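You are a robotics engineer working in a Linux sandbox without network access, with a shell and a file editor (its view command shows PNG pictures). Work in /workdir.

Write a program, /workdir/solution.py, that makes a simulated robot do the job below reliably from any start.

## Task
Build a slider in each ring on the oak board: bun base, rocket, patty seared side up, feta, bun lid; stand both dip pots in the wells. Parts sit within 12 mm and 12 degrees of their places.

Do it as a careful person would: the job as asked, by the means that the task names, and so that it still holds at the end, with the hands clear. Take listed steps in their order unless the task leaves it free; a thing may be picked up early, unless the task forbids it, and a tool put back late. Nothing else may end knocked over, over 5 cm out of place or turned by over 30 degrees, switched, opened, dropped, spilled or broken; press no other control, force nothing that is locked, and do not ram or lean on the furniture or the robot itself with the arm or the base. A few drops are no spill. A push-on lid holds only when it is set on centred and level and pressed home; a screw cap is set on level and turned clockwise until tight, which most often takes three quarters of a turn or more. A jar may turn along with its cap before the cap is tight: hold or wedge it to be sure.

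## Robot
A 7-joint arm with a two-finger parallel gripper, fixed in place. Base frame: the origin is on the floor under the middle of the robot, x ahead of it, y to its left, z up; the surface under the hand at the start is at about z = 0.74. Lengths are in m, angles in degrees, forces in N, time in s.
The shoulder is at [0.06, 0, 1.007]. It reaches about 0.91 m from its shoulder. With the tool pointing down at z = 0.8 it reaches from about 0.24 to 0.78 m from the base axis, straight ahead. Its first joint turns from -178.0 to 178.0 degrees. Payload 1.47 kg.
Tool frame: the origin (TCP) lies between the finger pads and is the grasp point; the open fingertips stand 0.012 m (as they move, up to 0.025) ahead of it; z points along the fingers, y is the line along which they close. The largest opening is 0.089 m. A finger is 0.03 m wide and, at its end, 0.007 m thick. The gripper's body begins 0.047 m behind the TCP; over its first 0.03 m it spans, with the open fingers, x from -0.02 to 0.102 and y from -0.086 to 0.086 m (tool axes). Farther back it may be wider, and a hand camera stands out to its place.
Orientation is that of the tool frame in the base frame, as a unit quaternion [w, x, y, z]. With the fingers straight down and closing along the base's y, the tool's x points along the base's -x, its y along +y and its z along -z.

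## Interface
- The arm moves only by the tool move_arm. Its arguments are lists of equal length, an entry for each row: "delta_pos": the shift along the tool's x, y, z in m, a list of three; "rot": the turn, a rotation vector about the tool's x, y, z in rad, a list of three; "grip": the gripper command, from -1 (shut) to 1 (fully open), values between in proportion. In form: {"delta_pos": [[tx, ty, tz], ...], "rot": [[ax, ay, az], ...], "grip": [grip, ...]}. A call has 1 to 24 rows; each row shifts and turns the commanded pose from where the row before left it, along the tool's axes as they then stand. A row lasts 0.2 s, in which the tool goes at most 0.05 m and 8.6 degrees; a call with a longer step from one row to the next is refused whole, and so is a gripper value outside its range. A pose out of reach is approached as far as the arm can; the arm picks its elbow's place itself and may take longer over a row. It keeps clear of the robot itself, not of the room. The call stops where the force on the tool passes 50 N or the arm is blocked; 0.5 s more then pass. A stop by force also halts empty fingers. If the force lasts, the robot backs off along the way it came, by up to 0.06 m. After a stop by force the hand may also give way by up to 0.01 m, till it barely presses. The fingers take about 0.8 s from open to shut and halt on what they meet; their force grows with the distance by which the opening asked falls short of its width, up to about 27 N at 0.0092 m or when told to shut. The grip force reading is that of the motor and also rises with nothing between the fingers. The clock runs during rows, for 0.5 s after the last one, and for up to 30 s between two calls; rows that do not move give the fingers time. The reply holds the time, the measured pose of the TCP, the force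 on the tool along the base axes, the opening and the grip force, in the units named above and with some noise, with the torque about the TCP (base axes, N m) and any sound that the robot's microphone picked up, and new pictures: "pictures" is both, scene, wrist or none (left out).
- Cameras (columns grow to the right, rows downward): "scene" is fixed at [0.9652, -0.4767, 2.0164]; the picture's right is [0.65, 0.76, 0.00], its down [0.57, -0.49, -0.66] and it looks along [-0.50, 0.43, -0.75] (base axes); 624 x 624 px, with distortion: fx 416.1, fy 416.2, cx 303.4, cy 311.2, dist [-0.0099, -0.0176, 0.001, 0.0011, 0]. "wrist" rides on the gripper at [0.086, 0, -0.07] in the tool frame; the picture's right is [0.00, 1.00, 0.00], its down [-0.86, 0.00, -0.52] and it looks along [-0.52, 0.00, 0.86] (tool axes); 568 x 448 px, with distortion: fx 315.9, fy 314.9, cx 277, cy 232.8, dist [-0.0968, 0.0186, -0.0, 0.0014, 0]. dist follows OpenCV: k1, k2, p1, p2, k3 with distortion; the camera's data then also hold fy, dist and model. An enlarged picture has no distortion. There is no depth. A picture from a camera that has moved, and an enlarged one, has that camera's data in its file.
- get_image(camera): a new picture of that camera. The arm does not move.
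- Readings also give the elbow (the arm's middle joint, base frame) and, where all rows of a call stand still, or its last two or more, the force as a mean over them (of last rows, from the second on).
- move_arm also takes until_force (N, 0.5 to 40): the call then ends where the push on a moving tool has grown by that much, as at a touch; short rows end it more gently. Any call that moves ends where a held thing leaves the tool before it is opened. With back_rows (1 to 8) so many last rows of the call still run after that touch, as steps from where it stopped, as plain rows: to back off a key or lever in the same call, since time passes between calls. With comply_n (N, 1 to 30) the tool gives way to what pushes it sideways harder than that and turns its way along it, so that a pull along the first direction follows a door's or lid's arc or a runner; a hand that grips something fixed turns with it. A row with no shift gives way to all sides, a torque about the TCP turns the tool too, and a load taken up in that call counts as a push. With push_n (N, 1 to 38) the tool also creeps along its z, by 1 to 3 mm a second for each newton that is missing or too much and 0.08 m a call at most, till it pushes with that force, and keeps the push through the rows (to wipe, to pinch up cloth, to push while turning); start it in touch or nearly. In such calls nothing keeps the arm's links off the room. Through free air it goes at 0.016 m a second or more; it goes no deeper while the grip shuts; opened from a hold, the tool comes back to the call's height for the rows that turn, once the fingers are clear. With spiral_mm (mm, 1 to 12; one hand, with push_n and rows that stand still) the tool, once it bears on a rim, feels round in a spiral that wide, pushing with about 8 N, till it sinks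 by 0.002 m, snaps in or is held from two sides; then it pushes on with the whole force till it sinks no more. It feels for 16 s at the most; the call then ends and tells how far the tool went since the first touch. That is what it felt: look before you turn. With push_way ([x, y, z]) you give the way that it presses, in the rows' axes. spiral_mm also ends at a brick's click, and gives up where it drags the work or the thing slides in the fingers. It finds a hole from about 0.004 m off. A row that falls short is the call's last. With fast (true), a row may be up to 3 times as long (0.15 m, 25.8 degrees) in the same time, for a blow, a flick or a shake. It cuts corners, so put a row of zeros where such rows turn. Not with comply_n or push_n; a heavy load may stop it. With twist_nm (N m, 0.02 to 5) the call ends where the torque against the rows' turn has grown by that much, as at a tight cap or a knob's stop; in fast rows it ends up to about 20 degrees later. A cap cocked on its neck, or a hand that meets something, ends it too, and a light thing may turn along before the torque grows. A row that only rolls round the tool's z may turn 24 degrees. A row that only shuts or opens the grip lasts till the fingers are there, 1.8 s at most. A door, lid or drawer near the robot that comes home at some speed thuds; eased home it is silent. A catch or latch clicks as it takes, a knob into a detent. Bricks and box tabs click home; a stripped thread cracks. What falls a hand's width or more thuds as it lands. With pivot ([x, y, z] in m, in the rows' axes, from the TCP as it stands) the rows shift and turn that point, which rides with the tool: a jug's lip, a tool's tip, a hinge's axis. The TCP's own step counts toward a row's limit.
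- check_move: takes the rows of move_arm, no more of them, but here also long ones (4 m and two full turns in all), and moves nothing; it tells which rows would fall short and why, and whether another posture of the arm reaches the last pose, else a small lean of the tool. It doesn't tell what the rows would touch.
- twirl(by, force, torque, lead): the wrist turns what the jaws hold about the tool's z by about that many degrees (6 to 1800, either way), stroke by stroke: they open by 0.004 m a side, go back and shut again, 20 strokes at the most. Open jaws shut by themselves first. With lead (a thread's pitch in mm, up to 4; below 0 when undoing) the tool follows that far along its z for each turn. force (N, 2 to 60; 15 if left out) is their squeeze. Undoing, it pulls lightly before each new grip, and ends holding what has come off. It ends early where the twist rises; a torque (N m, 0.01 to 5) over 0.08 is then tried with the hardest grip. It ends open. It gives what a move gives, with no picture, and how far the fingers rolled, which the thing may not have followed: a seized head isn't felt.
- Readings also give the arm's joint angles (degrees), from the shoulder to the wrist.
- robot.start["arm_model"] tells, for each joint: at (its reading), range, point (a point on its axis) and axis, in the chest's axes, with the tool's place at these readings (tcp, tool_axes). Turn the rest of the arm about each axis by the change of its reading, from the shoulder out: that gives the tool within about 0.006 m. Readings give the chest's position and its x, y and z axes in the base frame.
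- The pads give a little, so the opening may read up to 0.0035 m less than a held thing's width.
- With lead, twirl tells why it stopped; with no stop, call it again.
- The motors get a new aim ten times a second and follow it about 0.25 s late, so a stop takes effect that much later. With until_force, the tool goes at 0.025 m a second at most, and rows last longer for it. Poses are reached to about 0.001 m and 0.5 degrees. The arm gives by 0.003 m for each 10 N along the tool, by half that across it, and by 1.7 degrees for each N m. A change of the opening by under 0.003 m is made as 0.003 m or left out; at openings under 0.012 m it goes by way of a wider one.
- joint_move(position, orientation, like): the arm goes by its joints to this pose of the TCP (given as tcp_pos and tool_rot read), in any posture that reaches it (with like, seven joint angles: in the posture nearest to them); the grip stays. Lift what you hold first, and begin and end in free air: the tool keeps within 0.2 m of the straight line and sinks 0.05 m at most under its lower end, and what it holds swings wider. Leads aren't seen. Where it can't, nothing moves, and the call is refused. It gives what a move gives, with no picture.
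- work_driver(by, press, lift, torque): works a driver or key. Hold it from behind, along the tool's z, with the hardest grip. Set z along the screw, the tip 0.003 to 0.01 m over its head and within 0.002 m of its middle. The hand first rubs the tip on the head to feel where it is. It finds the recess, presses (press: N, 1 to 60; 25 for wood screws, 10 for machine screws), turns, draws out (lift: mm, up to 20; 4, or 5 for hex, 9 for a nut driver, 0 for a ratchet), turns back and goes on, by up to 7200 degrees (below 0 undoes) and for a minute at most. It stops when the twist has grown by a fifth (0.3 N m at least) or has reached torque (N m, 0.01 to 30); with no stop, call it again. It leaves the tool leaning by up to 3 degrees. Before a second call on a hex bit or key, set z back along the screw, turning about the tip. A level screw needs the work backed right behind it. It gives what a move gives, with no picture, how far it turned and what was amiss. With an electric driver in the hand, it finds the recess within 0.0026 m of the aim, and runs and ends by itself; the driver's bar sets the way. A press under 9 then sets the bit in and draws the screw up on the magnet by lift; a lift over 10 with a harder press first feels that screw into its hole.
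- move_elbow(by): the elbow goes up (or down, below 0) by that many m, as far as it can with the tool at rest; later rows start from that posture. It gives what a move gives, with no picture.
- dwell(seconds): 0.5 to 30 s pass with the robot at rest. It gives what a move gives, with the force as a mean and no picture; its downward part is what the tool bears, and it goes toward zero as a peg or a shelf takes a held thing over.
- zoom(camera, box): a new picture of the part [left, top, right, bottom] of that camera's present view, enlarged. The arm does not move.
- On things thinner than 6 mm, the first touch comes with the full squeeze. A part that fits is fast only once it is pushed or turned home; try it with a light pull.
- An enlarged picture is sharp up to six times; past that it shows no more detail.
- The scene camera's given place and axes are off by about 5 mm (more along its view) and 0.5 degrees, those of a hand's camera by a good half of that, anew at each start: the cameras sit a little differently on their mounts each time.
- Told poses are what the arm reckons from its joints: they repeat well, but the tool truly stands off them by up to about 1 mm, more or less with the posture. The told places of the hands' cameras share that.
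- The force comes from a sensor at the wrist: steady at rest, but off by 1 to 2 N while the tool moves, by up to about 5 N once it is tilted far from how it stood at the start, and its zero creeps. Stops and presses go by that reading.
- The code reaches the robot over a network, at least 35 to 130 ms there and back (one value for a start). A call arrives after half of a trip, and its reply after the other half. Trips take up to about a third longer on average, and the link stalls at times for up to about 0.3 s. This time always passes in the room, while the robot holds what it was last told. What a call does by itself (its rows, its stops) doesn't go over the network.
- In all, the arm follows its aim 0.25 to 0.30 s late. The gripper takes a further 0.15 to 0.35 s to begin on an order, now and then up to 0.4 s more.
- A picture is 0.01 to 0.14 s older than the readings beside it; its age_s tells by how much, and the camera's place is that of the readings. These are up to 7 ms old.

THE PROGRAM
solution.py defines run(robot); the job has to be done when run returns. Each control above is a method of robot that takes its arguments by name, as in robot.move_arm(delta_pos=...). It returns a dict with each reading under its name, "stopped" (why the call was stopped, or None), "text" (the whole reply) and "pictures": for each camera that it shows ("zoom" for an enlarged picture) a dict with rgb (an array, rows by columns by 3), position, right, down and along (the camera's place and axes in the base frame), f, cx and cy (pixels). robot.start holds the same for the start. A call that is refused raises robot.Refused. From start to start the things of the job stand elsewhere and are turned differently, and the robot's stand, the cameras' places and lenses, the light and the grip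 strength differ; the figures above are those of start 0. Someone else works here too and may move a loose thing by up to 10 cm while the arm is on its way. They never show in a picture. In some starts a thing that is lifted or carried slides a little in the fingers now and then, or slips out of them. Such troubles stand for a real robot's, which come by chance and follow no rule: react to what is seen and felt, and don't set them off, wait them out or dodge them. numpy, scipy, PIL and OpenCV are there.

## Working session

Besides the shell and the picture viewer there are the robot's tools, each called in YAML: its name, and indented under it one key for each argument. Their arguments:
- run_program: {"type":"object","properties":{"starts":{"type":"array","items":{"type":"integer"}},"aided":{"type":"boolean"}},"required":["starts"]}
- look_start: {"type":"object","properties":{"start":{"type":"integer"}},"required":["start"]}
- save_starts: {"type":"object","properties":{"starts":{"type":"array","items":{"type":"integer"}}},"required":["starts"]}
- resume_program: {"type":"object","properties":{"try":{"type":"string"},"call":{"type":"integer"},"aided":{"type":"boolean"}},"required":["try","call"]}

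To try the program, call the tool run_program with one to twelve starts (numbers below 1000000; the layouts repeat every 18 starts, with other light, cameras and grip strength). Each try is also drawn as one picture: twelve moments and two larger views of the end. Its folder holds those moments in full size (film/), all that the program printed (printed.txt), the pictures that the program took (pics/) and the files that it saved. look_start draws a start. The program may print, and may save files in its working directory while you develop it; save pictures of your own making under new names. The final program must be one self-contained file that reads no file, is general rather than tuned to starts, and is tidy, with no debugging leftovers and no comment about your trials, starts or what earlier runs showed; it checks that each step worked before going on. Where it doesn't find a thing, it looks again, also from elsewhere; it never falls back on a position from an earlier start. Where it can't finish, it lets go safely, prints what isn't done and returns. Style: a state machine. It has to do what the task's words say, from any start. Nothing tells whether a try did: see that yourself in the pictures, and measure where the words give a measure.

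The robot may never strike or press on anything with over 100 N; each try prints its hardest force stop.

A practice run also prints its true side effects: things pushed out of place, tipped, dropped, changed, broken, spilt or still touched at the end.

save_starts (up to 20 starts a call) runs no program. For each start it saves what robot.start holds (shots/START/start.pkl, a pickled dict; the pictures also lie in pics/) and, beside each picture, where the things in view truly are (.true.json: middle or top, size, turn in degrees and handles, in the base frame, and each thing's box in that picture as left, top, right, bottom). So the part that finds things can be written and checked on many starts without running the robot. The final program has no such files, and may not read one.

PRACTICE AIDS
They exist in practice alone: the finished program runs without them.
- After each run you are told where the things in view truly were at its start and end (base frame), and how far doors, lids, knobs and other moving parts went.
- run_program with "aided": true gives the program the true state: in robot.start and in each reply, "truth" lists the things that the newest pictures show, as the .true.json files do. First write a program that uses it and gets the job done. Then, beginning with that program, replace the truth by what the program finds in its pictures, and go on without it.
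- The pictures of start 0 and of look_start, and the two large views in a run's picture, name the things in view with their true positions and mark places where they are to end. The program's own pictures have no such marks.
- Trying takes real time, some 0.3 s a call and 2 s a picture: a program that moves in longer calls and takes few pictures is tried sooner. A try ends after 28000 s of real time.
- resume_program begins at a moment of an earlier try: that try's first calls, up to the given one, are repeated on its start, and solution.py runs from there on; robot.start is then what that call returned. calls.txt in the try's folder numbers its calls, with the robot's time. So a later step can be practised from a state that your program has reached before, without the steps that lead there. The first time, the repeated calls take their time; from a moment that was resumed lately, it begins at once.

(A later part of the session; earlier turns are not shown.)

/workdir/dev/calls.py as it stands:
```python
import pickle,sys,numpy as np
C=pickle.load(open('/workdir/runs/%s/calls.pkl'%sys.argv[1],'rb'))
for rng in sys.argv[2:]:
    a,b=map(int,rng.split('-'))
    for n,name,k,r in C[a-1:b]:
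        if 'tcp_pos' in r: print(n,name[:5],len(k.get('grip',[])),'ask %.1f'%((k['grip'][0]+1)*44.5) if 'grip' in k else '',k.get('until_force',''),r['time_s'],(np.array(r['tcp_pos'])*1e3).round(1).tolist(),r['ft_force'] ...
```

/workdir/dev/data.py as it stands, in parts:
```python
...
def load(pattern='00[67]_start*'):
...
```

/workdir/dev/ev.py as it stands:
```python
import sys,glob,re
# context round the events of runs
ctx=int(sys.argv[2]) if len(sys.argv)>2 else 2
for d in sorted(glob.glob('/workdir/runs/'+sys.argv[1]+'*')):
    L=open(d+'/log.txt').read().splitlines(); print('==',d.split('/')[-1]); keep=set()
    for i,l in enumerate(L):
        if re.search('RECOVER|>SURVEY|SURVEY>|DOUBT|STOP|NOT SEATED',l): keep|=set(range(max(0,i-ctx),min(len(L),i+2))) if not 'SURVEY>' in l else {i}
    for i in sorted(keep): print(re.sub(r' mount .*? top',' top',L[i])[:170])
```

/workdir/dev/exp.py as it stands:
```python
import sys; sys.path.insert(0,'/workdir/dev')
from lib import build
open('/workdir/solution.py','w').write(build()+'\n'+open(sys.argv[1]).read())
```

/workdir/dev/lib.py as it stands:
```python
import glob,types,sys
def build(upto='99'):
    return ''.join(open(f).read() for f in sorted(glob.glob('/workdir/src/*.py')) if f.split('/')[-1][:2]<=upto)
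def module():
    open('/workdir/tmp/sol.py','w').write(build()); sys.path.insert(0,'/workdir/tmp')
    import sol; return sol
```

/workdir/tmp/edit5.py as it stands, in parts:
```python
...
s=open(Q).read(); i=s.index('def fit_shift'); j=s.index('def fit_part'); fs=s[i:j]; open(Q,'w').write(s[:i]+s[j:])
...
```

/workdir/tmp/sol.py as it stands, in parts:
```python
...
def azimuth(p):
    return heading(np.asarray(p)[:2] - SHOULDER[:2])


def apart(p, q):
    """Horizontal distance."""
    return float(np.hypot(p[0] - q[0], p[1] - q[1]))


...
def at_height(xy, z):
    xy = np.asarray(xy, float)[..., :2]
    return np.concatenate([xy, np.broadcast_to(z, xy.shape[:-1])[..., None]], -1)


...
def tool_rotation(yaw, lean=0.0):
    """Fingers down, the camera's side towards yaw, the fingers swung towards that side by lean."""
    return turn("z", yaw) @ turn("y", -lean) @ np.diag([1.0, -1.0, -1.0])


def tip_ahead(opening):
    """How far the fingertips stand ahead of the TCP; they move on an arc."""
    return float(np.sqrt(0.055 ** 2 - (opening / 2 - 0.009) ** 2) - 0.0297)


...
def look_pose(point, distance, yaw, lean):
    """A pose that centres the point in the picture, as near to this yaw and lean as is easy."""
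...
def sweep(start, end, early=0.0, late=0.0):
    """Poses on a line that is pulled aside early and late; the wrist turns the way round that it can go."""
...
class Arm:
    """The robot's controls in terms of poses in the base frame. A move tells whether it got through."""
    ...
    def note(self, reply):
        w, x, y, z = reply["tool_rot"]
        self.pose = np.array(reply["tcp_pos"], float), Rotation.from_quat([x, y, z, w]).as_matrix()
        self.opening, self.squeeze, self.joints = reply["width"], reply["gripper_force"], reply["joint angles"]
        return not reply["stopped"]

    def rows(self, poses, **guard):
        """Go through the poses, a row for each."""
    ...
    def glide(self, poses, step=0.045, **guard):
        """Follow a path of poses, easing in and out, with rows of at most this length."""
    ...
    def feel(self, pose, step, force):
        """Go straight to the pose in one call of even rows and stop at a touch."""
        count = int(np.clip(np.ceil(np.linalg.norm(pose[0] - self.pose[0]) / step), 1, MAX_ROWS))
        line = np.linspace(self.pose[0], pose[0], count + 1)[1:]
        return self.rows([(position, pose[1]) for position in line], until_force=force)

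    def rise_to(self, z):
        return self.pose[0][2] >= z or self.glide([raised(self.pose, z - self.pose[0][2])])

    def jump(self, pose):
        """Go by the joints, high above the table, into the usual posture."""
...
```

```bash
cd /workdir; cat > tmp/e6.py <<'EOF'
def run(robot):
    a=Arm(robot); g=lambda w:2*w/89-1; Z=[0,0,0]; out=[]
    def mv(ws,d=0):
        r=robot.move_arm(delta_pos=[[d*(-1)**i,0,0] for i in range(len(ws))],rot=[Z]*len(ws),grip=[g(w) for w in ws]); a.note(r); return r
    a.jump(look_pose(np.array([.5,.25,.74]),.4,20,31)); ts=robot.get_image(camera='wrist')['truth']
    ts=sorted([t for t in ts if t['name'].startswith('bun') and t['tilt']<2],key=lambda t:apart(t['centre'],(.45,.25)))
    t=ts[0]
    c=np.array(t['centre']); z=c[2]-t['size'][2]/2+.003+tip_ahead(.045); R=tool_rotation(azimuth(c)); a.ask=.07
    a.rise_to(.85); a.glide(sweep(a.pose,(at_height(c,.85),R))); a.glide([(at_height(c,z+.03),R)]); a.feel((at_height(c,z),R),.004,3.5)
    r=robot.check_move(delta_pos=[Z],rot=[Z],grip=[0]); out.append(str({k:v for k,v in r.items() if k not in('truth','pictures')})[:600])
    r=robot.get_image(camera='wrist'); out.append(str({k:v for k,v in r.items() if k not in('truth','pictures')})[:900])
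    for i in range(10):
        r0=mv([70]); d=.002*(-1)**i
        r=mv([45],d); s=['%.2f:%.1f/%.1f%s'%(r['time_s']-r0['time_s'],r['width']*1e3,r['gripper_force'],'!'*bool(r['stopped']))]
        for k in range(8):
            r=robot.dwell(seconds=.5); s.append('%.2f:%.1f/%.1f%s'%(r['time_s']-r0['time_s'],r['width']*1e3,r['gripper_force'],'!'*bool(r['stopped'])))
        out.append(' '.join(s))
    out.append(r['text'])
    mv([70])
    open('out.txt','w').write('\n'.join(out)+'\n')
    a.ask=.07; a.rise_to(.9)
EOF
python3 dev/exp.py tmp/e6.py; python3 dev/ev.py 017_start40 1 | head -40
```

```text
== 017_start40
28 55s SURVEY>CHOOSE {'patty': 3, 'feta': 3, 'bun base': 3, 'dip pot': 2, 'bun lid': 3, 'rocket': 3} top 757.7 seats [0, 0, 0, 0, 0] board err [-0.2  0.8] 0.1
50 110s AIM>SET_DOWN true [-1.3 -1.3  0.6] tilt 0/1 seen -0.1 fit 0.68
  STOP 51 move_arm stopped in row 17: the held thing left the tool; the commanded pose is now the measured one [-0.1, 0.5, 0.7]
53 118s SET_DOWN>CHECK at [-0.3 -0.6 -0.6] F [-0.1, 0.5, 0.7] touch
56 123s APPROACH>GRIP err [ 0.9 -0.9  0.3] tilt 0/0 cost 0.0 lean 0 op 78 J [ 25.  16.  21. 121.  -8.  44.   6.]
75 147s GRIP>RECOVER ask 47.2 w 46.8 gf 0.0 calls 19
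76 148s RECOVER>SURVEY 
107 186s SURVEY>CHOOSE {'patty': 3, 'bun base': 1, 'feta': 3, 'bun lid': 3, 'dip pot': 2, 'rocket': 3} top 757.7 seats [0, 1, 1, 0, 0] board err [-0.2  0.8] 0.1
109 201s APPROACH>GRIP err [ 0.4 -0.6  0.3] tilt 0/0 cost 0.0 lean 0 op 78 J [ 19.  27.  25. 106. -15.  50.  10.]
  STOP 113 move_arm stopped in row 1: the held thing left the tool; the commanded pose is now the measured one [0.3, -0.1, -0.1]
114 210s GRIP>CARRY ask 45.0 w 45.6 gf 1.0 calls 5 hold [-0.4  0.  25.1]
122 228s APPROACH>GRIP err [-1.2  3.1  0.3] tilt 0/0 cost 0.0 lean 0 op 74 J [-30.  20.  -5. 113.   2.  47.  -2.]
  STOP 126 move_arm stopped in row 1: the held thing left the tool; the commanded pose is now the measured one [0.3, -0.1, 0.0]
127 237s GRIP>CARRY ask 45.5 w 46.1 gf 1.9 calls 5 hold [ 0.1 -0.  24.6]
260 488s APPROACH>GRIP err [1.2 0.3 0.3] tilt 0/0 cost 0.0 lean 0 op 78 J [ 14.  10.   4. 127.  -1.  43.   0.]
  STOP 264 move_arm stopped in row 1: the held thing left the tool; the commanded pose is now the measured one [0.6, -0.1, -0.3]
265 498s GRIP>CARRY ask 45.0 w 45.2 gf 1.4 calls 5 hold [ 0.1 -0.  25.9]
```

run_program:
  starts: [40]
  aided: true

```text
start 40: the program ran to its end; ended at 125 s after 109 calls; force stops 0; side effects: slider base broken; picture: runs/020_start40/film.png
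truly, at the start (base frame, m): oak tasting board middle [0.597, -0.09, 0.749], turned -90.0 degrees; bun base middle [0.507, 0.224, 0.756], turned -178.0 degrees; bun base middle [0.415, 0.35, 0.748], turned 87.0 degrees; bun base middle [0.59, 0.234, 0.756], turned -176.0 degrees; rocket tuft middle [0.497, -0.295, 0.753], turned 127.0 degrees; rocket tuft middle [0.388, -0.3, 0.745], turned 118.0 degrees; rocket tuft middle [0.759, -0.349, 0.745], turned 25.0 degrees; goat patty middle [0.392, -0.398, 0.749], turned -160.0 degrees; goat patty middle [0.541, -0.378, 0.757], turned 116.0 degrees; goat patty middle [0.67, -0.314, 0.757], turned -41.0 degrees; feta slice middle [0.427, -0.475, 0.753], turned -24.0 degrees; feta slice middle [0.552, -0.497, 0.753], turned -103.0 degrees; feta slice middle [0.638, -0.497, 0.753], turned -56.0 degrees; bun lid middle [0.369, 0.151, 0.757], turned -39.0 degrees; bun lid middle [0.504, 0.147, 0.759], turned -143.0 degrees; bun lid middle [0.59, 0.347, 0.751], turned 103.0 degrees
truly, at the end (base frame, m): oak tasting board middle [0.597, -0.09, 0.749], turned -90.0 degrees; bun base middle [0.51, 0.224, 0.756], turned -174.0 degrees; bun base middle [0.415, 0.35, 0.748], turned 87.0 degrees; bun base middle [0.59, 0.234, 0.756], turned -176.0 degrees; rocket tuft middle [0.497, -0.295, 0.753], turned 127.0 degrees; rocket tuft middle [0.388, -0.3, 0.745], turned 118.0 degrees; rocket tuft middle [0.759, -0.349, 0.745], turned 25.0 degrees; goat patty middle [0.392, -0.398, 0.749], turned -160.0 degrees; goat patty middle [0.541, -0.378, 0.757], turned 116.0 degrees; goat patty middle [0.67, -0.314, 0.757], turned -41.0 degrees; feta slice middle [0.427, -0.475, 0.753], turned -24.0 degrees; feta slice middle [0.552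, -0.497, 0.753], turned -103.0 degrees; feta slice middle [0.638, -0.497, 0.753], turned -56.0 degrees; bun lid middle [0.369, 0.151, 0.757], turned -39.0 degrees; bun lid middle [0.504, 0.147, 0.759], turned -143.0 degrees; bun lid middle [0.59, 0.347, 0.751], turned 103.0 degrees
```

```bash
cd /workdir; cat runs/020_start40/out.txt; python3 dev/calls.py 017_start40 44-53 57-76
```

```text
{'stopped': None, 'text': 'every row is in reach', 'every row is in reach': ''}
{'stopped': None, 'text': 'taken', 'taken': ''}
1.30:46.3/4.0 2.40:45.6/3.7 3.50:46.1/4.3 4.60:46.1/4.6 5.60:46.1/4.3 6.70:46.1/4.1 7.80:45.6/4.1 8.80:46.1/4.2 9.90:45.6/3.5
1.40:45.2/6.2 2.40:46.1/1.1 3.50:46.1/1.7 4.60:46.1/0.8 5.60:46.1/1.2 6.70:46.1/1.2 7.80:46.1/1.2 8.90:46.1/1.2 9.90:46.1/1.2
1.40:45.6/2.4 2.40:45.6/1.8 3.50:45.6/1.4 4.60:45.6/1.8 5.60:45.6/1.0 6.70:45.6/1.5 7.80:45.6/1.8 8.90:45.6/1.6 9.90:45.6/1.9
1.40:42.8/19.4 2.50:46.1/1.4 3.60:46.1/1.3 4.70:46.1/1.6 5.70:46.1/1.1 6.80:46.1/1.4 7.90:46.1/1.6 9.00:46.1/1.1 10.00:46.1/1.4
1.40:45.6/2.7 2.50:45.6/1.9 3.50:45.6/1.5 4.60:45.6/1.3 5.70:45.6/1.4 6.70:45.6/1.9 7.80:45.6/1.5 8.90:45.6/1.4 10.00:45.6/1.8
1.40:43.5/4.0 2.40:43.5/3.1 3.50:43.5/3.4 4.60:43.5/3.3 5.60:43.5/3.0 6.70:43.5/3.4 7.80:43.5/3.4 8.90:43.5/3.0 10.00:43.5/3.3
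1.50:40.7/15.4 2.50:46.1/0.7 3.60:46.1/1.3 4.70:46.1/1.5 5.70:46.1/1.2 6.80:46.1/1.6 7.90:46.1/1.8 8.90:46.1/1.3 10.00:46.1/1.0
1.30:45.6/2.0 2.40:45.6/1.3 3.50:45.6/1.1 4.60:45.6/1.3 5.70:45.6/1.3 6.80:45.6/1.7 7.90:45.6/1.2 8.90:45.6/2.1 10.00:45.6/1.9
1.40:41.2/14.9 2.40:46.1/1.7 3.50:46.1/1.5 4.60:46.1/1.4 5.60:46.1/0.9 6.70:46.1/1.1 7.80:46.1/1.5 8.80:46.1/1.2 9.90:46.1/1.2
1.30:45.6/1.7 2.40:45.6/2.1 3.50:45.6/2.5 4.60:45.6/1.8 5.70:45.6/1.6 6.70:45.6/1.4 7.80:45.6/1.5 8.90:45.6/1.8 9.90:45.6/1.5
time_s: 121.9
tcp_pos: [0.5074, 0.224, 0.7753]
tool_rot: [0.0, 0.973, 0.232, 0.0]
ft_force: [0.4, 0.3, 1.6]
mean force: [0.41, 0.22, 1.61]
wrist_torque: [-0.05, 0.07, 0.0]
width: 0.0456
gripper_force: 1.5
joint angles: [29.2, 23.0, -2.6, 121.6, 1.7, 35.4, -1.4]
elbow: [0.2031, 0.0768, 1.2559]
chest position: [0.0002, 0.0001, 1.0069]
chest axes: [[1.0, 0.0, 0.0], [0.0, 1.0, 0.0], [0.0, 0.0, 1.0]]
44 move_ 5 ask 78.0  98.0 [507.8, 225.0, 799.0] [0.2, 0.4, 0.0] w 0.078 0.0  
45 move_ 7 ask 78.0 3.5 100.0 [507.9, 225.5, 772.8] [0.6, 0.3, -0.1] w 0.078 0.0  
46 move_ 1 ask 78.0  100.8 [507.9, 225.4, 773.0] [0.6, 0.5, 0.1] w 0.078 0.1  
47 move_ 1 ask 45.0  102.4 [507.9, 225.6, 774.9] [0.4, 0.4, 1.0] w 0.0461 2.7  
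48 move_ 4 ask 45.0  103.8 [507.3, 225.4, 785.9] [0.1, 0.3, -0.3] w 0.0461 2.7  
49 move_ 24 ask 45.0  110.4 [631.2, -89.5, 798.6] [0.3, 0.2, 0.0] w 0.0461 2.7  
51 move_ 20 ask 45.0 2.0 114.8 [631.7, -89.7, 784.3] [-0.1, 0.5, 0.7] w 0.0461 2.4 stopped in row 17: the held thing left the to 
52 move_ 1 ask 64.0  116.0 [631.6, -89.6, 784.3] [0.4, 0.5, 0.2] w 0.064 0.0  
53 move_ 6 ask 68.0  117.8 [631.9, -89.7, 854.6] [0.1, 0.3, -0.1] w 0.068 0.0  
57 move_ 5 ask 78.0  125.1 [414.1, 349.7, 791.5] [0.2, 0.4, 0.1] w 0.078 0.1  
58 move_ 7 ask 78.0 3.5 127.1 [413.3, 349.6, 765.4] [0.2, 0.2, 0.1] w 0.078 0.1  
59 move_ 1 ask 78.0  127.9 [414.1, 350.2, 765.5] [0.4, 0.3, 0.0] w 0.078 0.0  
60 move_ 1 ask 45.0  129.4 [414.2, 350.3, 765.6] [0.1, 0.4, 0.1] w 0.0448 0.1  
61 dwell 0   130.5 [414.2, 350.3, 765.6] [0.2, 0.3, 0.1] w 0.0448 0.0  
62 dwell 0   131.6 [414.2, 350.3, 765.6] [0.3, 0.2, 0.1] w 0.0448 0.0  
63 move_ 1 ask 49.3  133.0 [414.2, 350.3, 765.6] [0.1, 0.3, -0.1] w 0.0489 0.0  
64 move_ 1 ask 44.3  134.2 [414.2, 350.3, 765.6] [0.2, 0.3, 0.1] w 0.044 0.0  
65 dwell 0   135.2 [414.2, 350.3, 765.6] [0.4, 0.0, 0.1] w 0.044 0.0  
66 dwell 0   136.3 [414.2, 350.3, 765.6] [0.3, 0.2, 0.1] w 0.044 0.0  
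67 move_ 1 ask 48.6  137.5 [414.2, 350.3, 765.6] [0.4, 0.2, 0.2] w 0.0489 0.1  
68 move_ 1 ask 43.6  138.7 [414.2, 350.3, 765.6] [0.4, 0.1, 0.0] w 0.044 0.1  
69 dwell 0   139.8 [414.2, 350.3, 765.6] [0.4, 0.2, 0.1] w 0.044 0.1  
70 dwell 0   140.8 [414.2, 350.3, 765.6] [0.4, 0.2, 0.3] w 0.044 0.1  
71 move_ 1 ask 47.9  142.1 [414.2, 350.3, 765.6] [0.2, 0.1, 0.3] w 0.048 0.1  
72 move_ 1 ask 42.9  143.3 [414.2, 350.3, 765.6] [0.4, 0.3, 0.1] w 0.0428 0.1  
73 dwell 0   144.4 [414.2, 350.3, 765.6] [0.4, 0.3, 0.0] w 0.0428 0.0  
74 dwell 0   145.5 [414.2, 350.3, 765.6] [0.2, 0.4, 0.3] w 0.0428 0.1  
75 move_ 1 ask 47.2  146.7 [414.2, 350.3, 765.6] [0.2, 0.2, 0.2] w 0.0468 0.0  
76 move_ 1 ask 64.0  147.9 [414.2, 350.3, 765.6] [0.4, 0.3, 0.0] w 0.064 0.2  
```

```bash
cd /workdir; cat > tmp/e7.py <<'EOF'
def run(robot):
    a=Arm(robot); g=lambda w:2*w/89-1; Z=[0,0,0]; out=[]; T=[0]
    def f(r):
        dt=r['time_s']-T[0]; T[0]=r['time_s']
        return '%.1f/%.1f(%.1f)%s'%(r['width']*1e3,r['gripper_force'],dt,'!'*bool(r['stopped']))
    def mv(ws,d=0):
        r=robot.move_arm(delta_pos=[[d*(-1)**i,0,0] for i in range(len(ws))],rot=[Z]*len(ws),grip=[g(w) for w in ws]); a.note(r); return f(r)
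    dw=lambda:f(robot.dwell(seconds=.5))
    for d in (.6,.9,1.1,1.3,1.5,1.7,2.,2.4,2.8,3.4):
        mv([70]); out.append('air d=%.1f '%d+' '.join([mv([60]),mv([60-d]),dw(),mv([60-d]),mv([60-2*d]),mv([60-3*d])]))
    a.jump(look_pose(np.array([.5,.25,.74]),.4,20,31)); ts=robot.get_image(camera='wrist')['truth']
    ts=sorted([t for t in ts if t['name'].startswith('bun') and t['tilt']<2],key=lambda t:apart(t['centre'],(.45,.25)))
    t=ts[0]
    c=np.array(t['centre']); z=c[2]-t['size'][2]/2+.003+tip_ahead(.045); R=tool_rotation(azimuth(c)); a.ask=.07
    a.rise_to(.85); a.glide(sweep(a.pose,(at_height(c,.85),R))); a.glide([(at_height(c,z+.03),R)]); a.feel((at_height(c,z),R),.004,3.5)
    for i in range(14):
        mv([70]); out.append(' '.join([mv([51]),mv([49]),mv([46.3]),dw(),dw()]))
    mv([70])
    open('out.txt','w').write('\n'.join(out)+'\n')
    a.ask=.07; a.rise_to(.9)
EOF
python3 dev/exp.py tmp/e7.py
```

```text
(no output)
```

run_program:
  starts: [40]
  aided: true

```text
start 40: the program ran to its end; ended at 192 s after 161 calls; force stops 0; side effects: none; picture: runs/021_start40/film.png
truly, at the start (base frame, m): oak tasting board middle [0.597, -0.09, 0.749], turned -90.0 degrees; bun base middle [0.507, 0.224, 0.756], turned -178.0 degrees; bun base middle [0.415, 0.35, 0.748], turned 87.0 degrees; bun base middle [0.59, 0.234, 0.756], turned -176.0 degrees; rocket tuft middle [0.497, -0.295, 0.753], turned 127.0 degrees; rocket tuft middle [0.388, -0.3, 0.745], turned 118.0 degrees; rocket tuft middle [0.759, -0.349, 0.745], turned 25.0 degrees; goat patty middle [0.392, -0.398, 0.749], turned -160.0 degrees; goat patty middle [0.541, -0.378, 0.757], turned 116.0 degrees; goat patty middle [0.67, -0.314, 0.757], turned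 -41.0 degrees; feta slice middle [0.427, -0.475, 0.753], turned -24.0 degrees; feta slice middle [0.552, -0.497, 0.753], turned -103.0 degrees; feta slice middle [0.638, -0.497, 0.753], turned -56.0 degrees; bun lid middle [0.369, 0.151, 0.757], turned -39.0 degrees; bun lid middle [0.504, 0.147, 0.759], turned -143.0 degrees; bun lid middle [0.59, 0.347, 0.751], turned 103.0 degrees
truly, at the end (base frame, m): oak tasting board middle [0.597, -0.09, 0.749], turned -90.0 degrees; bun base middle [0.508, 0.223, 0.756], turned -175.0 degrees; bun base middle [0.415, 0.35, 0.748], turned 87.0 degrees; bun base middle [0.59, 0.234, 0.756], turned -176.0 degrees; rocket tuft middle [0.497, -0.295, 0.753], turned 127.0 degrees; rocket tuft middle [0.388, -0.3, 0.745], turned 118.0 degrees; rocket tuft middle [0.759, -0.349, 0.745], turned 25.0 degrees; goat patty middle [0.392, -0.398, 0.749], turned -160.0 degrees; goat patty middle [0.541, -0.378, 0.757], turned 116.0 degrees; goat patty middle [0.67, -0.314, 0.757], turned -41.0 degrees; feta slice middle [0.427, -0.475, 0.753], turned -24.0 degrees; feta slice middle [0.552, -0.497, 0.753], turned -103.0 degrees; feta slice middle [0.638, -0.497, 0.753], turned -56.0 degrees; bun lid middle [0.369, 0.151, 0.757], turned -39.0 degrees; bun lid middle [0.504, 0.147, 0.759], turned -143.0 degrees; bun lid middle [0.59, 0.347, 0.751], turned 103.0 degrees
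```

```bash
cd /workdir; cat runs/021_start40/out.txt
```

```text
air d=0.6 60.1/0.1(1.2) 60.1/0.2(0.8) 60.1/0.0(1.1) 60.1/0.1(0.8) 60.1/0.1(0.8) 56.8/0.2(1.3)
air d=0.9 60.1/0.1(1.3) 60.1/0.0(0.8) 60.1/0.1(1.0) 60.1/0.1(0.8) 60.1/0.1(0.8) 56.8/0.0(1.4)
air d=1.1 60.1/0.0(1.2) 60.1/0.0(0.8) 60.1/0.1(1.1) 60.1/0.1(0.8) 56.8/0.1(1.3) 56.8/0.1(0.8)
air d=1.3 60.1/0.0(1.2) 60.1/0.1(0.8) 60.1/0.1(1.0) 60.1/0.0(0.9) 56.8/0.1(1.3) 56.8/0.1(0.8)
air d=1.5 60.1/0.0(1.3) 60.1/0.1(0.7) 60.1/0.0(1.1) 60.1/0.1(0.8) 56.8/0.1(1.4) 56.8/0.1(0.8)
air d=1.7 60.1/0.0(1.2) 60.1/0.0(0.8) 60.1/0.0(1.0) 60.1/0.1(0.8) 56.8/0.0(1.4) 54.0/0.1(1.3)
air d=2.0 60.1/0.0(1.2) 56.8/0.1(1.4) 56.8/0.0(1.0) 56.8/0.0(0.8) 56.8/0.0(0.8) 54.0/0.1(1.4)
air d=2.4 60.1/0.0(1.4) 56.8/0.0(1.4) 56.8/0.0(1.1) 56.8/0.1(0.8) 56.8/0.0(0.8) 52.8/0.2(1.2)
air d=2.8 60.1/0.1(1.2) 56.8/0.1(1.3) 56.8/0.1(1.1) 56.8/0.1(0.8) 54.0/0.0(1.3) 50.8/0.0(1.4)
air d=3.4 60.1/0.1(1.2) 56.8/0.1(1.3) 56.8/0.1(1.2) 56.8/0.2(0.8) 52.8/0.1(1.4) 50.0/0.1(1.3)
51.2/0.9(1.4) 49.1/2.1(1.2) 45.6/13.8(1.0) 48.4/6.2(1.0) 46.8/2.0(1.1)
50.8/0.8(1.2) 48.4/1.7(1.0) 46.3/2.8(1.4) 46.3/2.8(1.1) 46.3/2.0(1.1)
51.7/1.2(1.5) 45.6/0.0(1.5) 46.8/1.9(0.8) 46.8/2.6(1.1) 46.8/1.8(1.0)
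50.8/0.5(1.4) 50.0/0.7(1.9)! 47.2/6.4(1.9)! 46.1/1.7(1.1) 46.1/2.0(1.0)
50.8/0.4(1.2) 48.4/1.4(1.3) 46.3/3.1(1.0) 46.3/2.0(1.0) 46.3/2.0(1.1)
51.2/0.0(1.2) 48.9/1.0(1.2) 48.0/1.1(1.8)! 42.0/13.9(1.1) 46.3/2.5(1.0)
51.2/0.0(1.2) 48.4/0.7(1.4) 46.3/2.0(1.0) 46.3/2.2(1.0) 46.3/1.8(1.1)
51.2/0.1(1.4) 48.4/0.4(1.3) 46.3/1.9(1.2) 46.3/1.9(1.1) 46.3/2.2(1.1)
51.2/0.0(1.4) 48.4/0.9(1.3) 46.3/2.4(1.2) 46.3/2.1(1.1) 46.3/1.8(1.1)
51.2/0.0(1.2) 48.4/0.9(1.3) 46.3/2.0(1.1) 46.3/1.9(1.1) 46.3/1.9(1.1)
51.2/0.1(1.2) 48.4/0.8(1.3) 46.3/2.3(1.0) 46.3/2.0(1.1) 46.3/1.9(1.1)
51.2/0.0(1.4) 48.4/0.7(1.3) 46.3/1.3(1.0) 46.3/2.0(1.1) 46.3/2.4(1.1)
51.2/0.1(1.2) 48.4/1.0(1.3) 46.3/2.2(1.2) 46.3/1.9(1.1) 46.3/1.4(1.0)
51.2/0.0(1.2) 48.4/1.4(1.3) 46.3/1.7(1.2) 46.3/1.9(1.1) 46.3/1.4(1.0)
```

```bash
cd /workdir; cat > tmp/e8.py <<'EOF'
def run(robot):
    a=Arm(robot); g=lambda w:2*w/89-1; Z=[0,0,0]; T=[0]
    def f(r):
        dt=r['time_s']-T[0]; T[0]=r['time_s']
        return (r['width']*1e3,r['gripper_force'],dt,bool(r['stopped']))
    def mv(ws,d=0,spin=0,**k):
        r=robot.move_arm(delta_pos=[[d*(-1)**i,0,0] for i in range(len(ws))],rot=[[0,0,spin*(-1)**i] for i in range(len(ws))],grip=[g(w) for w in ws],**k); a.note(r); return f(r)
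    dw=lambda:f(robot.dwell(seconds=.5))
    M={'70>45':(70,lambda:mv([45])),'70>48':(70,lambda:mv([48])),'55>46':(55,lambda:mv([46])),'56>48':(56,lambda:mv([48])),
       '70>45 W2':(70,lambda:mv([45]*2,.002)),'70>45 W4':(70,lambda:mv([45]*4,.002)),'55>46 W2':(55,lambda:mv([46]*2,.002)),'63.4>45':(63.4,lambda:mv([45])),'70>45 until':(70,lambda:mv([45],until_force=20))}
    out={k:[] for k in M}
    a.jump(look_pose(np.array([.5,.25,.74]),.4,20,31)); ts=robot.get_image(camera='wrist')['truth']
    ts=sorted([t for t in ts if t['name'].startswith('bun') and t['tilt']<2],key=lambda t:apart(t['centre'],(.45,.25)))
    for t in ts[:4]:
        a.ask=.07; a.rise_to(.9); a.jump(look_pose(np.array(t['centre']),.3,20,31))
        t=min([q for q in robot.get_image(camera='wrist')['truth'] if q['name']==t['name']],key=lambda q:apart(q['centre'],t['centre']))
        c=np.array(t['centre']); z=c[2]-t['size'][2]/2+.003+tip_ahead(.045); R=tool_rotation(azimuth(c))
        a.glide(sweep(a.pose,(at_height(c,.85),R))); a.glide([(at_height(c,z+.03),R)]); a.feel((at_height(c,z),R),.004,3.5)
        rng=np.random.default_rng(1)
        for i in range(3):
            for k in rng.permutation(list(M)):
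                o,fn=M[k]; mv([70]); a.rows([(at_height(c,z),tool_rotation(azimuth(c)+rng.uniform(-15,15)))]); o==70 or mv([o])
                rs=[fn(),dw(),dw()]
                out[k].append('%.1f:%.0f,%.1f%s'%(rs[0][2],rs[0][0]-rs[0][1]/2.93,np.mean([r[0]-r[1]/2.93 for r in rs[1:]]),'!'*sum(r[3] for r in rs))+('air' if rs[2][1]<.4 else ''))
        mv([70])
    open('out.txt','w').write('\n'.join(k+' | '+' '.join(v) for k,v in out.items())+'\n')
    a.ask=.07; a.rise_to(.9)
EOF
python3 dev/exp.py tmp/e8.py
```

```text
(no output)
```

run_program:
  starts: [40]
  aided: true

```text
start 40: the program ran to its end; ended at 750 s after 618 calls; force stops 0; side effects: slider base broken; slider base broken; slider base broken; slider top broken; picture: runs/022_start40/film.png
truly, at the start (base frame, m): oak tasting board middle [0.597, -0.09, 0.749], turned -90.0 degrees; bun base middle [0.507, 0.224, 0.756], turned -178.0 degrees; bun base middle [0.415, 0.35, 0.748], turned 87.0 degrees; bun base middle [0.59, 0.234, 0.756], turned -176.0 degrees; rocket tuft middle [0.497, -0.295, 0.753], turned 127.0 degrees; rocket tuft middle [0.388, -0.3, 0.745], turned 118.0 degrees; rocket tuft middle [0.759, -0.349, 0.745], turned 25.0 degrees; goat patty middle [0.392, -0.398, 0.749], turned -160.0 degrees; goat patty middle [0.541, -0.378, 0.757], turned 116.0 degrees; goat patty middle [0.67, -0.314, 0.757], turned -41.0 degrees; feta slice middle [0.427, -0.475, 0.753], turned -24.0 degrees; feta slice middle [0.552, -0.497, 0.753], turned -103.0 degrees; feta slice middle [0.638, -0.497, 0.753], turned -56.0 degrees; bun lid middle [0.369, 0.151, 0.757], turned -39.0 degrees; bun lid middle [0.504, 0.147, 0.759], turned -143.0 degrees; bun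 lid middle [0.59, 0.347, 0.751], turned 103.0 degrees
truly, at the end (base frame, m): oak tasting board middle [0.597, -0.09, 0.749], turned -90.0 degrees; bun base middle [0.503, 0.22, 0.756], turned -176.0 degrees; bun base middle [0.413, 0.344, 0.748], turned 91.0 degrees; bun base middle [0.588, 0.23, 0.756], turned -169.0 degrees; rocket tuft middle [0.497, -0.295, 0.753], turned 127.0 degrees; rocket tuft middle [0.388, -0.3, 0.745], turned 118.0 degrees; rocket tuft middle [0.759, -0.349, 0.745], turned 25.0 degrees; goat patty middle [0.392, -0.398, 0.749], turned -160.0 degrees; goat patty middle [0.541, -0.378, 0.757], turned 116.0 degrees; goat patty middle [0.67, -0.314, 0.757], turned -41.0 degrees; feta slice middle [0.427, -0.475, 0.753], turned -24.0 degrees; feta slice middle [0.552, -0.497, 0.753], turned -103.0 degrees; feta slice middle [0.638, -0.497, 0.753], turned -56.0 degrees; bun lid middle [0.367, 0.151, 0.757], turned -39.0 degrees; bun lid middle [0.502, 0.144, 0.759], turned -144.0 degrees; bun lid middle [0.59, 0.347, 0.751], turned 103.0 degrees
```

```bash
cd /workdir; cat runs/022_start40/out.txt
```

```text
70>45 | 2.7:42,42.5 3.3:45,44.8! 2.2:40,45.6 2.4:45,45.0 2.6:43,42.9 2.4:44,44.5 2.4:45,45.0 2.9:36,42.6 3.4:45,44.8! 3.2:46,46.5! 3.0:43,42.8 3.2:45,44.8!
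70>48 | 2.4:45,45.7 2.4:48,47.8 3.1:48,47.4! 2.4:39,47.9 2.6:48,47.8 2.2:39,48.2 3.0:48,47.5! 3.0:48,47.7! 3.2:48,48.8! 2.3:48,47.5 2.4:47,47.8 2.4:48,47.7
55>46 | 1.2:46,45.7 1.4:45,45.2 1.2:46,45.8 1.8:45,45.3 1.4:46,45.6 1.4:45,44.9 2.0:47,46.4! 2.1:47,46.5! 1.2:46,45.7 1.1:46,45.8 1.2:46,45.8 1.3:46,45.1
56>48 | 1.3:47,47.2 1.2:48,47.8air 1.2:47,46.5 1.2:48,47.8 1.2:48,48.2 1.2:48,48.2 1.3:39,48.2air 1.3:48,48.1 1.3:40,48.2 1.2:47,46.8 1.2:48,47.7 1.6:48,47.8
70>45 W2 | 2.5:36,45.3 2.3:36,45.6 2.4:45,44.9 2.6:43,42.7 2.3:45,44.7 2.4:45,45.2 2.4:45,45.3 1.8:43,43.2 2.9:45,44.9 2.4:45,45.0 2.3:45,45.0 3.0:45,44.8
70>45 W4 | 3.2:36,44.7 2.2:45,45.1 2.2:45,45.1 3.2:45,44.2 2.2:44,43.8 2.2:44,43.9 2.7:45,45.1 2.2:45,44.8 2.2:45,44.8 3.5:45,45.1! 2.2:44,43.9 2.2:45,44.9
55>46 W2 | 1.0:46,46.0 1.0:46,46.0 1.5:46,45.8 1.6:46,40.0 1.6:45,44.9 1.0:46,45.8 1.0:41,45.7 1.5:46,45.7 1.5:45,45.0 1.5:46,45.8 1.5:36,46.6 1.5:45,45.1
63.4>45 | 1.4:45,45.2 1.2:43,43.1 2.2:46,45.6! 1.2:45,45.1 2.0:45,44.6! 2.1:45,44.6! 1.5:41,45.6 1.6:43,42.9 1.9:45,45.1! 2.8:45,44.8! 1.2:36,43.5 2.1:46,45.6!
70>45 until | 2.9:45,45.7! 3.2:44,41.7! 2.6:36,45.7 2.9:45,43.8! 3.3:44,44.3! 2.4:37,45.7 2.2:44,43.9 2.6:42,42.5 2.4:43,43.0 2.9:46,45.3! 2.7:36,49.3air 3.2:46,45.5!
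```

```bash
cd /workdir; cat > tmp/an.py <<'EOF'
import pickle,glob,sys,numpy as np
for d in sorted(glob.glob('runs/0*/calls.pkl')):
    if not(d[5:8] in sys.argv[1:] or len(sys.argv)==1): continue
    C=[c for c in pickle.load(open(d,'rb')) if 'tcp_pos' in c[3]]
    prev=89; out=[]; n=0; air=[]; tp=0; net=[]
    for i,(k,name,a,r) in enumerate(C):
        dt=r['time_s']-tp; tp=r['time_s']
        if 'grip' not in a: continue
        ask=(a['grip'][-1]+1)*44.5; T=r['width']*1e3-r['gripper_force']/2.93; left='left the tool' in (r['stopped'] or '')
        if 40<ask<48.5:
            first=prev>ask+2; n+=first
            if first: T0=None
            if left or (abs(T-ask)>.9 and (first or T0 is None or abs(T-T0)>.9)): out.append('%d%s:%.1f>%.0f%s'%(k,'c' if first else 'r%d'%len(a['grip']),ask,T,'!'*left))
            T0=T
        elif len(a['grip'])==1 and ask-prev>8 and prev<48: air.append(dt)
        prev=ask
    print(d[5:-10],'closings',n,'open dt %.2f'%np.median(air or [0]),' '.join(out))
EOF
python3 tmp/an.py
```

```text
008_start36 closings 18 open dt 1.20 93c:45.5>47
009_start36 closings 23 open dt 1.20 92c:45.5>44 393c:46.0>47
009_start37 closings 27 open dt 1.30 28c:45.0>46 111c:45.5>47 144c:45.5>47 323r14:45.0>45! 363c:46.0>47 367c:44.2>45 461c:46.0>47 528c:44.4>46
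009_start38 closings 26 open dt 1.20 110c:45.5>47 178c:42.8>38 314c:46.0>47 412c:46.0>47
009_start39 closings 23 open dt 1.30 116c:45.5>47 186c:41.5>42 256r5:45.0>45! 316c:43.8>45 347c:46.0>48 351c:44.4>46 367c:46.0>47 399c:46.0>47 403c:43.8>46
010_start37 closings 24 open dt 1.30 37r5:45.0>45! 160c:45.5>46 312r23:45.0>45! 406c:46.0>47 410c:44.0>45 466c:46.0>47
010_start40 closings 27 open dt 1.20 38r21:45.0>54! 200c:44.0>53! 317c:42.8>52!
010_start41 closings 24 open dt 1.20 82c:45.5>46 136c:45.5>47 379c:43.4>44 421c:43.6>45
010_start42 closings 19 open dt 1.20 126c:45.5>46 307c:43.6>45 361c:46.0>47
010_start43 closings 25 open dt 1.30 34c:45.0>36 41c:45.0>46! 195c:44.0>42 211c:44.0>45! 387r15:45.0>45!
017_start37 closings 20 open dt 1.30 35r4:45.0>37 36r24:45.0>45! 316c:45.0>46 334r18:45.0>45!
017_start40 closings 26 open dt 1.20 51r20:45.0>45! 113c:45.0>45! 126c:45.5>47! 140c:45.5>44 200c:44.0>36 202c:44.7>42 235c:42.1>40 264c:45.0>45!
017_start43 closings 21 open dt 1.30 34c:45.0>47 37r4:45.0>44 120r24:44.0>44! 201c:42.1>40 266c:45.0>47! 268c:45.7>44! 269r4:45.7>44!
```

```bash
cd /workdir; cat > tmp/e9.py <<'EOF'
def run(robot):
    a=Arm(robot); g=lambda w:2*w/89-1; Z=[0,0,0]; T=[0]
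    def f(r):
        dt=r['time_s']-T[0]; T[0]=r['time_s']
        return (r['width']*1e3,r['gripper_force'],dt,bool(r['stopped']))
    def mv(ws,d=0,spin=0,**k):
        r=robot.move_arm(delta_pos=[[d*(-1)**i,0,0] for i in range(len(ws))],rot=[[0,0,spin*(-1)**i] for i in range(len(ws))],grip=[g(w) for w in ws],**k); a.note(r); return f(r)
    dw=lambda:f(robot.dwell(seconds=.5))
    M={'fast':(55,lambda:mv([46]*2,.002,fast=True)),'comply':(55,lambda:mv([46]*4,comply_n=20)),'relax':(55,lambda:mv([46,47.5])),'relaxW':(55,lambda:mv([46,47.5,47.5,47.5],.002)),
       'ramp':(55,lambda:mv([52,49,46])),'spin':(55,lambda:mv([46]*6,spin=.03)),'W5':(55,lambda:mv([46]*6,.005)),'52>49':(52,lambda:mv([49]))}
    out={k:[] for k in M}; notes=[]
    a.jump(look_pose(np.array([.5,.25,.74]),.4,20,31)); ts=robot.get_image(camera='wrist')['truth']
    a.jump(look_pose(np.array([.5,-.35,.74]),.4,-40,31)); t2=robot.get_image(camera='wrist')['truth']
    ts=sorted([t for t in ts if t['name'].startswith('bun') and t['tilt']<2],key=lambda t:apart(t['centre'],(.45,.25)))
    def goto(t):
        a.ask=.07; a.rise_to(.9); a.jump(look_pose(np.array(t['centre']),.3,azimuth(t['centre']),31))
        t=min([q for q in robot.get_image(camera='wrist')['truth'] if q['name']==t['name']],key=lambda q:apart(q['centre'],t['centre']))
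        c=np.array(t['centre']); z=c[2]-t['size'][2]/2+.003+tip_ahead(.045); R=tool_rotation(azimuth(c))
        a.glide(sweep(a.pose,(at_height(c,.85),R))); a.glide([(at_height(c,z+.03),R)]); a.feel((at_height(c,z),R),.004,3.5)
        return c,z
    for t in ts[:3]:
        c,z=goto(t); rng=np.random.default_rng(1)
        for i in range(4):
            for k in rng.permutation(list(M)):
                o,fn=M[k]; a.ask=.062; a.rows([a.pose,(at_height(c,z),tool_rotation(azimuth(c)+rng.uniform(-15,15)))]); mv([o])
                rs=[fn(),dw()]
                out[k].append('%.1f:%.0f,%.1f%s'%(rs[0][2],rs[0][0]-rs[0][1]/2.93,np.mean([r[0]-r[1]/2.93 for r in rs[1:]]),'!'*sum(r[3] for r in rs)))
        mv([70])
    for name in ('rocket','goat','feta'):
        goto(min([t for t in t2 if t['name'].startswith(name) and t['tilt']<2],key=lambda t:apart(t['centre'],(.45,-.3))))
        notes.append(name+' '+str([mv([0])[:2],dw()[:2],mv([70])[:2]]))
    open('out.txt','w').write('\n'.join([k+' | '+' '.join(v) for k,v in out.items()]+notes)+'\n')
    a.ask=.07; a.rise_to(.9)
EOF
python3 dev/exp.py tmp/e9.py
```

```text
(no output)
```

run_program:
  starts: [40]
  aided: true

```text
start 40: the program ran to its end; ended at 625 s after 436 calls; force stops 0; side effects: slider base broken; slider rocket broken; slider patty broken; picture: runs/023_start40/film.png
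truly, at the start (base frame, m): oak tasting board middle [0.597, -0.09, 0.749], turned -90.0 degrees; bun base middle [0.507, 0.224, 0.756], turned -178.0 degrees; bun base middle [0.415, 0.35, 0.748], turned 87.0 degrees; bun base middle [0.59, 0.234, 0.756], turned -176.0 degrees; rocket tuft middle [0.497, -0.295, 0.753], turned 127.0 degrees; rocket tuft middle [0.388, -0.3, 0.745], turned 118.0 degrees; rocket tuft middle [0.759, -0.349, 0.745], turned 25.0 degrees; goat patty middle [0.392, -0.398, 0.749], turned -160.0 degrees; goat patty middle [0.541, -0.378, 0.757], turned 116.0 degrees; goat patty middle [0.67, -0.314, 0.757], turned -41.0 degrees; feta slice middle [0.427, -0.475, 0.753], turned -24.0 degrees; feta slice middle [0.552, -0.497, 0.753], turned -103.0 degrees; feta slice middle [0.638, -0.497, 0.753], turned -56.0 degrees; bun lid middle [0.369, 0.151, 0.757], turned -39.0 degrees; bun lid middle [0.504, 0.147, 0.759], turned -143.0 degrees; bun lid middle [0.59, 0.347, 0.751], turned 103.0 degrees
truly, at the end (base frame, m): oak tasting board middle [0.597, -0.09, 0.749], turned -90.0 degrees; bun base middle [0.494, 0.22, 0.756], turned 175.0 degrees; bun base middle [0.404, 0.341, 0.748], turned 91.0 degrees; bun base middle [0.59, 0.234, 0.756], turned -176.0 degrees; rocket tuft middle [0.487, -0.304, 0.753], turned 129.0 degrees; rocket tuft middle [0.388, -0.3, 0.745], turned 118.0 degrees; rocket tuft middle [0.759, -0.349, 0.745], turned 25.0 degrees; goat patty middle [0.391, -0.398, 0.749], turned -157.0 degrees; goat patty middle [0.535, -0.383, 0.757], turned 118.0 degrees; goat patty middle [0.661, -0.315, 0.757], turned -38.0 degrees; feta slice middle [0.423, -0.485, 0.753], turned -21.0 degrees; feta slice middle [0.55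, -0.502, 0.753], turned -101.0 degrees; feta slice middle [0.636, -0.499, 0.753], turned -54.0 degrees; bun lid middle [0.368, 0.151, 0.757], turned -39.0 degrees; bun lid middle [0.492, 0.145, 0.759], turned -144.0 degrees; bun lid middle [0.59, 0.347, 0.751], turned 103.0 degrees
```

```bash
cd /workdir; cat runs/023_start40/out.txt
```

```text
fast | 1.6:44,44.1 1.5:44,43.7 1.0:45,46.1 1.5:46,46.2 1.6:46,46.2 1.5:37,46.4 1.5:46,46.0 1.0:46,45.6 1.5:46,45.8 1.1:46,45.7 1.5:37,46.3 1.0:44,44.2
comply | 2.0:45,44.1 2.2:46,45.9! 2.4:46,45.7! 1.8:46,45.7 2.2:46,46.0! 2.2:47,46.6! 1.8:45,45.1 1.8:45,45.1 2.0:46,45.9 1.8:46,45.6 1.8:46,45.8 1.8:46,45.9
relax | 1.4:46,46.1 2.1:48,47.8 2.2:48,48.1 1.4:46,46.4 2.2:49,57.3 2.0:48,47.8 2.1:48,47.8 2.3:49,57.5 2.1:47,47.5! 2.6:48,48.0 1.4:46,46.0 2.0:48,48.2
relaxW | 1.4:47,47.3 1.4:47,47.4 1.4:47,46.9 1.3:46,46.2 2.0:47,47.3 1.9:46,45.6 1.4:47,47.3 1.4:47,46.9 2.0:48,47.8 1.4:47,47.1 1.4:47,47.4 1.4:47,47.5
ramp | 2.4:47,49.6! 2.1:46,46.0! 1.8:45,44.9! 1.4:37,46.9 1.6:37,45.9 2.1:46,45.9! 2.3:47,46.7! 2.4:46,45.9! 2.4:46,45.9! 2.0:46,46.3! 1.8:44,43.7 2.3:46,45.8!
spin | 1.8:46,46.3 1.8:46,45.7! 2.0:46,46.4! 1.8:46,46.3 2.1:47,56.0! 1.8:45,45.2 2.0:47,46.4! 1.8:45,45.0 1.8:46,46.0 1.8:45,45.3 1.8:46,45.9 1.9:46,45.8!
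W5 | 1.8:46,45.7 2.0:44,44.6! 1.8:46,45.8 2.0:46,45.8! 2.2:47,46.3! 1.8:46,45.8 1.8:46,46.0 1.8:45,45.2 2.1:46,45.7! 2.2:47,46.4! 1.8:45,44.6 1.9:56,46.0!
52>49 | 1.3:49,48.8 1.3:45,48.9 1.4:49,48.6 1.3:49,49.3 1.3:49,49.4 1.3:49,49.5 1.3:49,48.9 1.3:49,48.6 1.3:49,49.0 1.3:49,49.0 1.3:49,49.1 1.3:40,48.7
rocket [(37.900000000000006, 23.8), (37.900000000000006, 23.4), (69.6, 0.1)]
goat [(31.2, 26.5), (22.0, 27.6), (70.4, 0.1)]
feta [(43.3, 27.9), (43.3, 27.1), (70.0, 0.1)]
```

```bash
cd /workdir; cat > tmp/e10.py <<'EOF'
import time,pickle
def run(robot):
    a=Arm(robot); g=lambda w:2*w/89-1; Z=[0,0,0]; T=[0]
    def f(r):
        dt=r['time_s']-T[0]; T[0]=r['time_s']
        return (r['width']*1e3,r['gripper_force'],dt,bool(r['stopped']))
    def mv(ws,d=0,spin=0,**k):
        r=robot.move_arm(delta_pos=[[0,0,d] for i in range(len(ws))],rot=[[0,0,spin*(-1)**i] for i in range(len(ws))],grip=[g(w) for w in ws],**k); a.note(r); return f(r)
    dw=lambda:f(robot.dwell(seconds=.5))
    M={'55>46 sleep':(55,46,.008,1),'55>46':(55,46,.008,0),'70>46 sleep':(70,46,.008,1),'55>46 still sleep':(55,46,0,1)}
    out={k:[] for k in M}; notes=[]; series=[]
    a.jump(look_pose(np.array([.5,.25,.74]),.4,20,31)); ts=robot.get_image(camera='wrist')['truth']
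    ts=sorted([t for t in ts if t['name'].startswith('bun') and t['tilt']<2],key=lambda t:apart(t['centre'],(.45,.25)))
    def goto(t):
        a.ask=.07; a.rise_to(.9); a.jump(look_pose(np.array(t['centre']),.3,azimuth(t['centre']),31))
        t=min([q for q in robot.get_image(camera='wrist')['truth'] if q['name']==t['name']],key=lambda q:apart(q['centre'],t['centre']))
        c=np.array(t['centre']); z=c[2]-t['size'][2]/2+.003+tip_ahead(.045); R=tool_rotation(azimuth(c))
        a.glide(sweep(a.pose,(at_height(c,.85),R))); a.glide([(at_height(c,z+.03),R)]); a.feel((at_height(c,z),R),.004,3.5)
        return c,z
    rng=np.random.default_rng(1)
    def prep(o,d):
        a.ask=.062; a.rows([a.pose,(at_height(c,z+d),tool_rotation(azimuth(c)+rng.uniform(-15,15)))]); mv([o])
    for t in ts[:3]:
        c,z=goto(t)
        for i in range(5):
            for k in rng.permutation(list(M)):
                o,w,d,sl=M[k]; prep(o,d)
                rs=[mv([w],d)]; sl and time.sleep(1.5); rs+=[dw(),dw()]
                out[k].append('%.1f:%.0f,%.1f,%.1f%s'%(rs[0][2],*[r[0]-r[1]/2.93 for r in rs],'!'*sum(r[3] for r in rs)))
        mv([70])
    for i in range(6):
        prep(55,.008); r=mv([46],.008); ps=[robot.get_image(camera='wrist')['pictures']['wrist'] for _ in range(14)]
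        series.append((r,[(np.asarray(p['rgb']),p.get('age_s')) for p in ps],dw()))
    mv([70]); pickle.dump(series,open('series.pkl','wb'))
    open('out.txt','w').write('\n'.join([k+' | '+' '.join(v) for k,v in out.items()]+notes)+'\n')
    a.ask=.07; a.rise_to(.9)
EOF
python3 dev/exp.py tmp/e10.py
```

```text
(no output)
```

run_program:
  starts: [40]
  aided: true

```text
start 40: the program ran to its end; ended at 526 s after 432 calls; force stops 0; side effects: none; picture: runs/024_start40/film.png
truly, at the start (base frame, m): oak tasting board middle [0.597, -0.09, 0.749], turned -90.0 degrees; bun base middle [0.507, 0.224, 0.756], turned -178.0 degrees; bun base middle [0.415, 0.35, 0.748], turned 87.0 degrees; bun base middle [0.59, 0.234, 0.756], turned -176.0 degrees; rocket tuft middle [0.497, -0.295, 0.753], turned 127.0 degrees; rocket tuft middle [0.388, -0.3, 0.745], turned 118.0 degrees; rocket tuft middle [0.759, -0.349, 0.745], turned 25.0 degrees; goat patty middle [0.392, -0.398, 0.749], turned -160.0 degrees; goat patty middle [0.541, -0.378, 0.757], turned 116.0 degrees; goat patty middle [0.67, -0.314, 0.757], turned -41.0 degrees; feta slice middle [0.427, -0.475, 0.753], turned -24.0 degrees; feta slice middle [0.552, -0.497, 0.753], turned -103.0 degrees; feta slice middle [0.638, -0.497, 0.753], turned -56.0 degrees; bun lid middle [0.369, 0.151, 0.757], turned -39.0 degrees; bun lid middle [0.504, 0.147, 0.759], turned -143.0 degrees; bun lid middle [0.59, 0.347, 0.751], turned 103.0 degrees
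truly, at the end (base frame, m): oak tasting board middle [0.597, -0.09, 0.749], turned -90.0 degrees; bun base middle [0.512, 0.225, 0.756], turned -179.0 degrees; bun base middle [0.418, 0.353, 0.748], turned 98.0 degrees; bun base middle [0.59, 0.234, 0.756], turned -176.0 degrees; rocket tuft middle [0.497, -0.295, 0.753], turned 127.0 degrees; rocket tuft middle [0.388, -0.3, 0.745], turned 118.0 degrees; rocket tuft middle [0.759, -0.349, 0.745], turned 25.0 degrees; goat patty middle [0.392, -0.398, 0.749], turned -160.0 degrees; goat patty middle [0.541, -0.378, 0.757], turned 116.0 degrees; goat patty middle [0.67, -0.314, 0.757], turned -41.0 degrees; feta slice middle [0.427, -0.475, 0.753], turned -24.0 degrees; feta slice middle [0.552, -0.497, 0.753], turned -103.0 degrees; feta slice middle [0.638, -0.497, 0.753], turned -56.0 degrees; bun lid middle [0.368, 0.151, 0.757], turned -39.0 degrees; bun lid middle [0.509, 0.147, 0.759], turned -141.0 degrees; bun lid middle [0.59, 0.347, 0.751], turned 103.0 degrees
```

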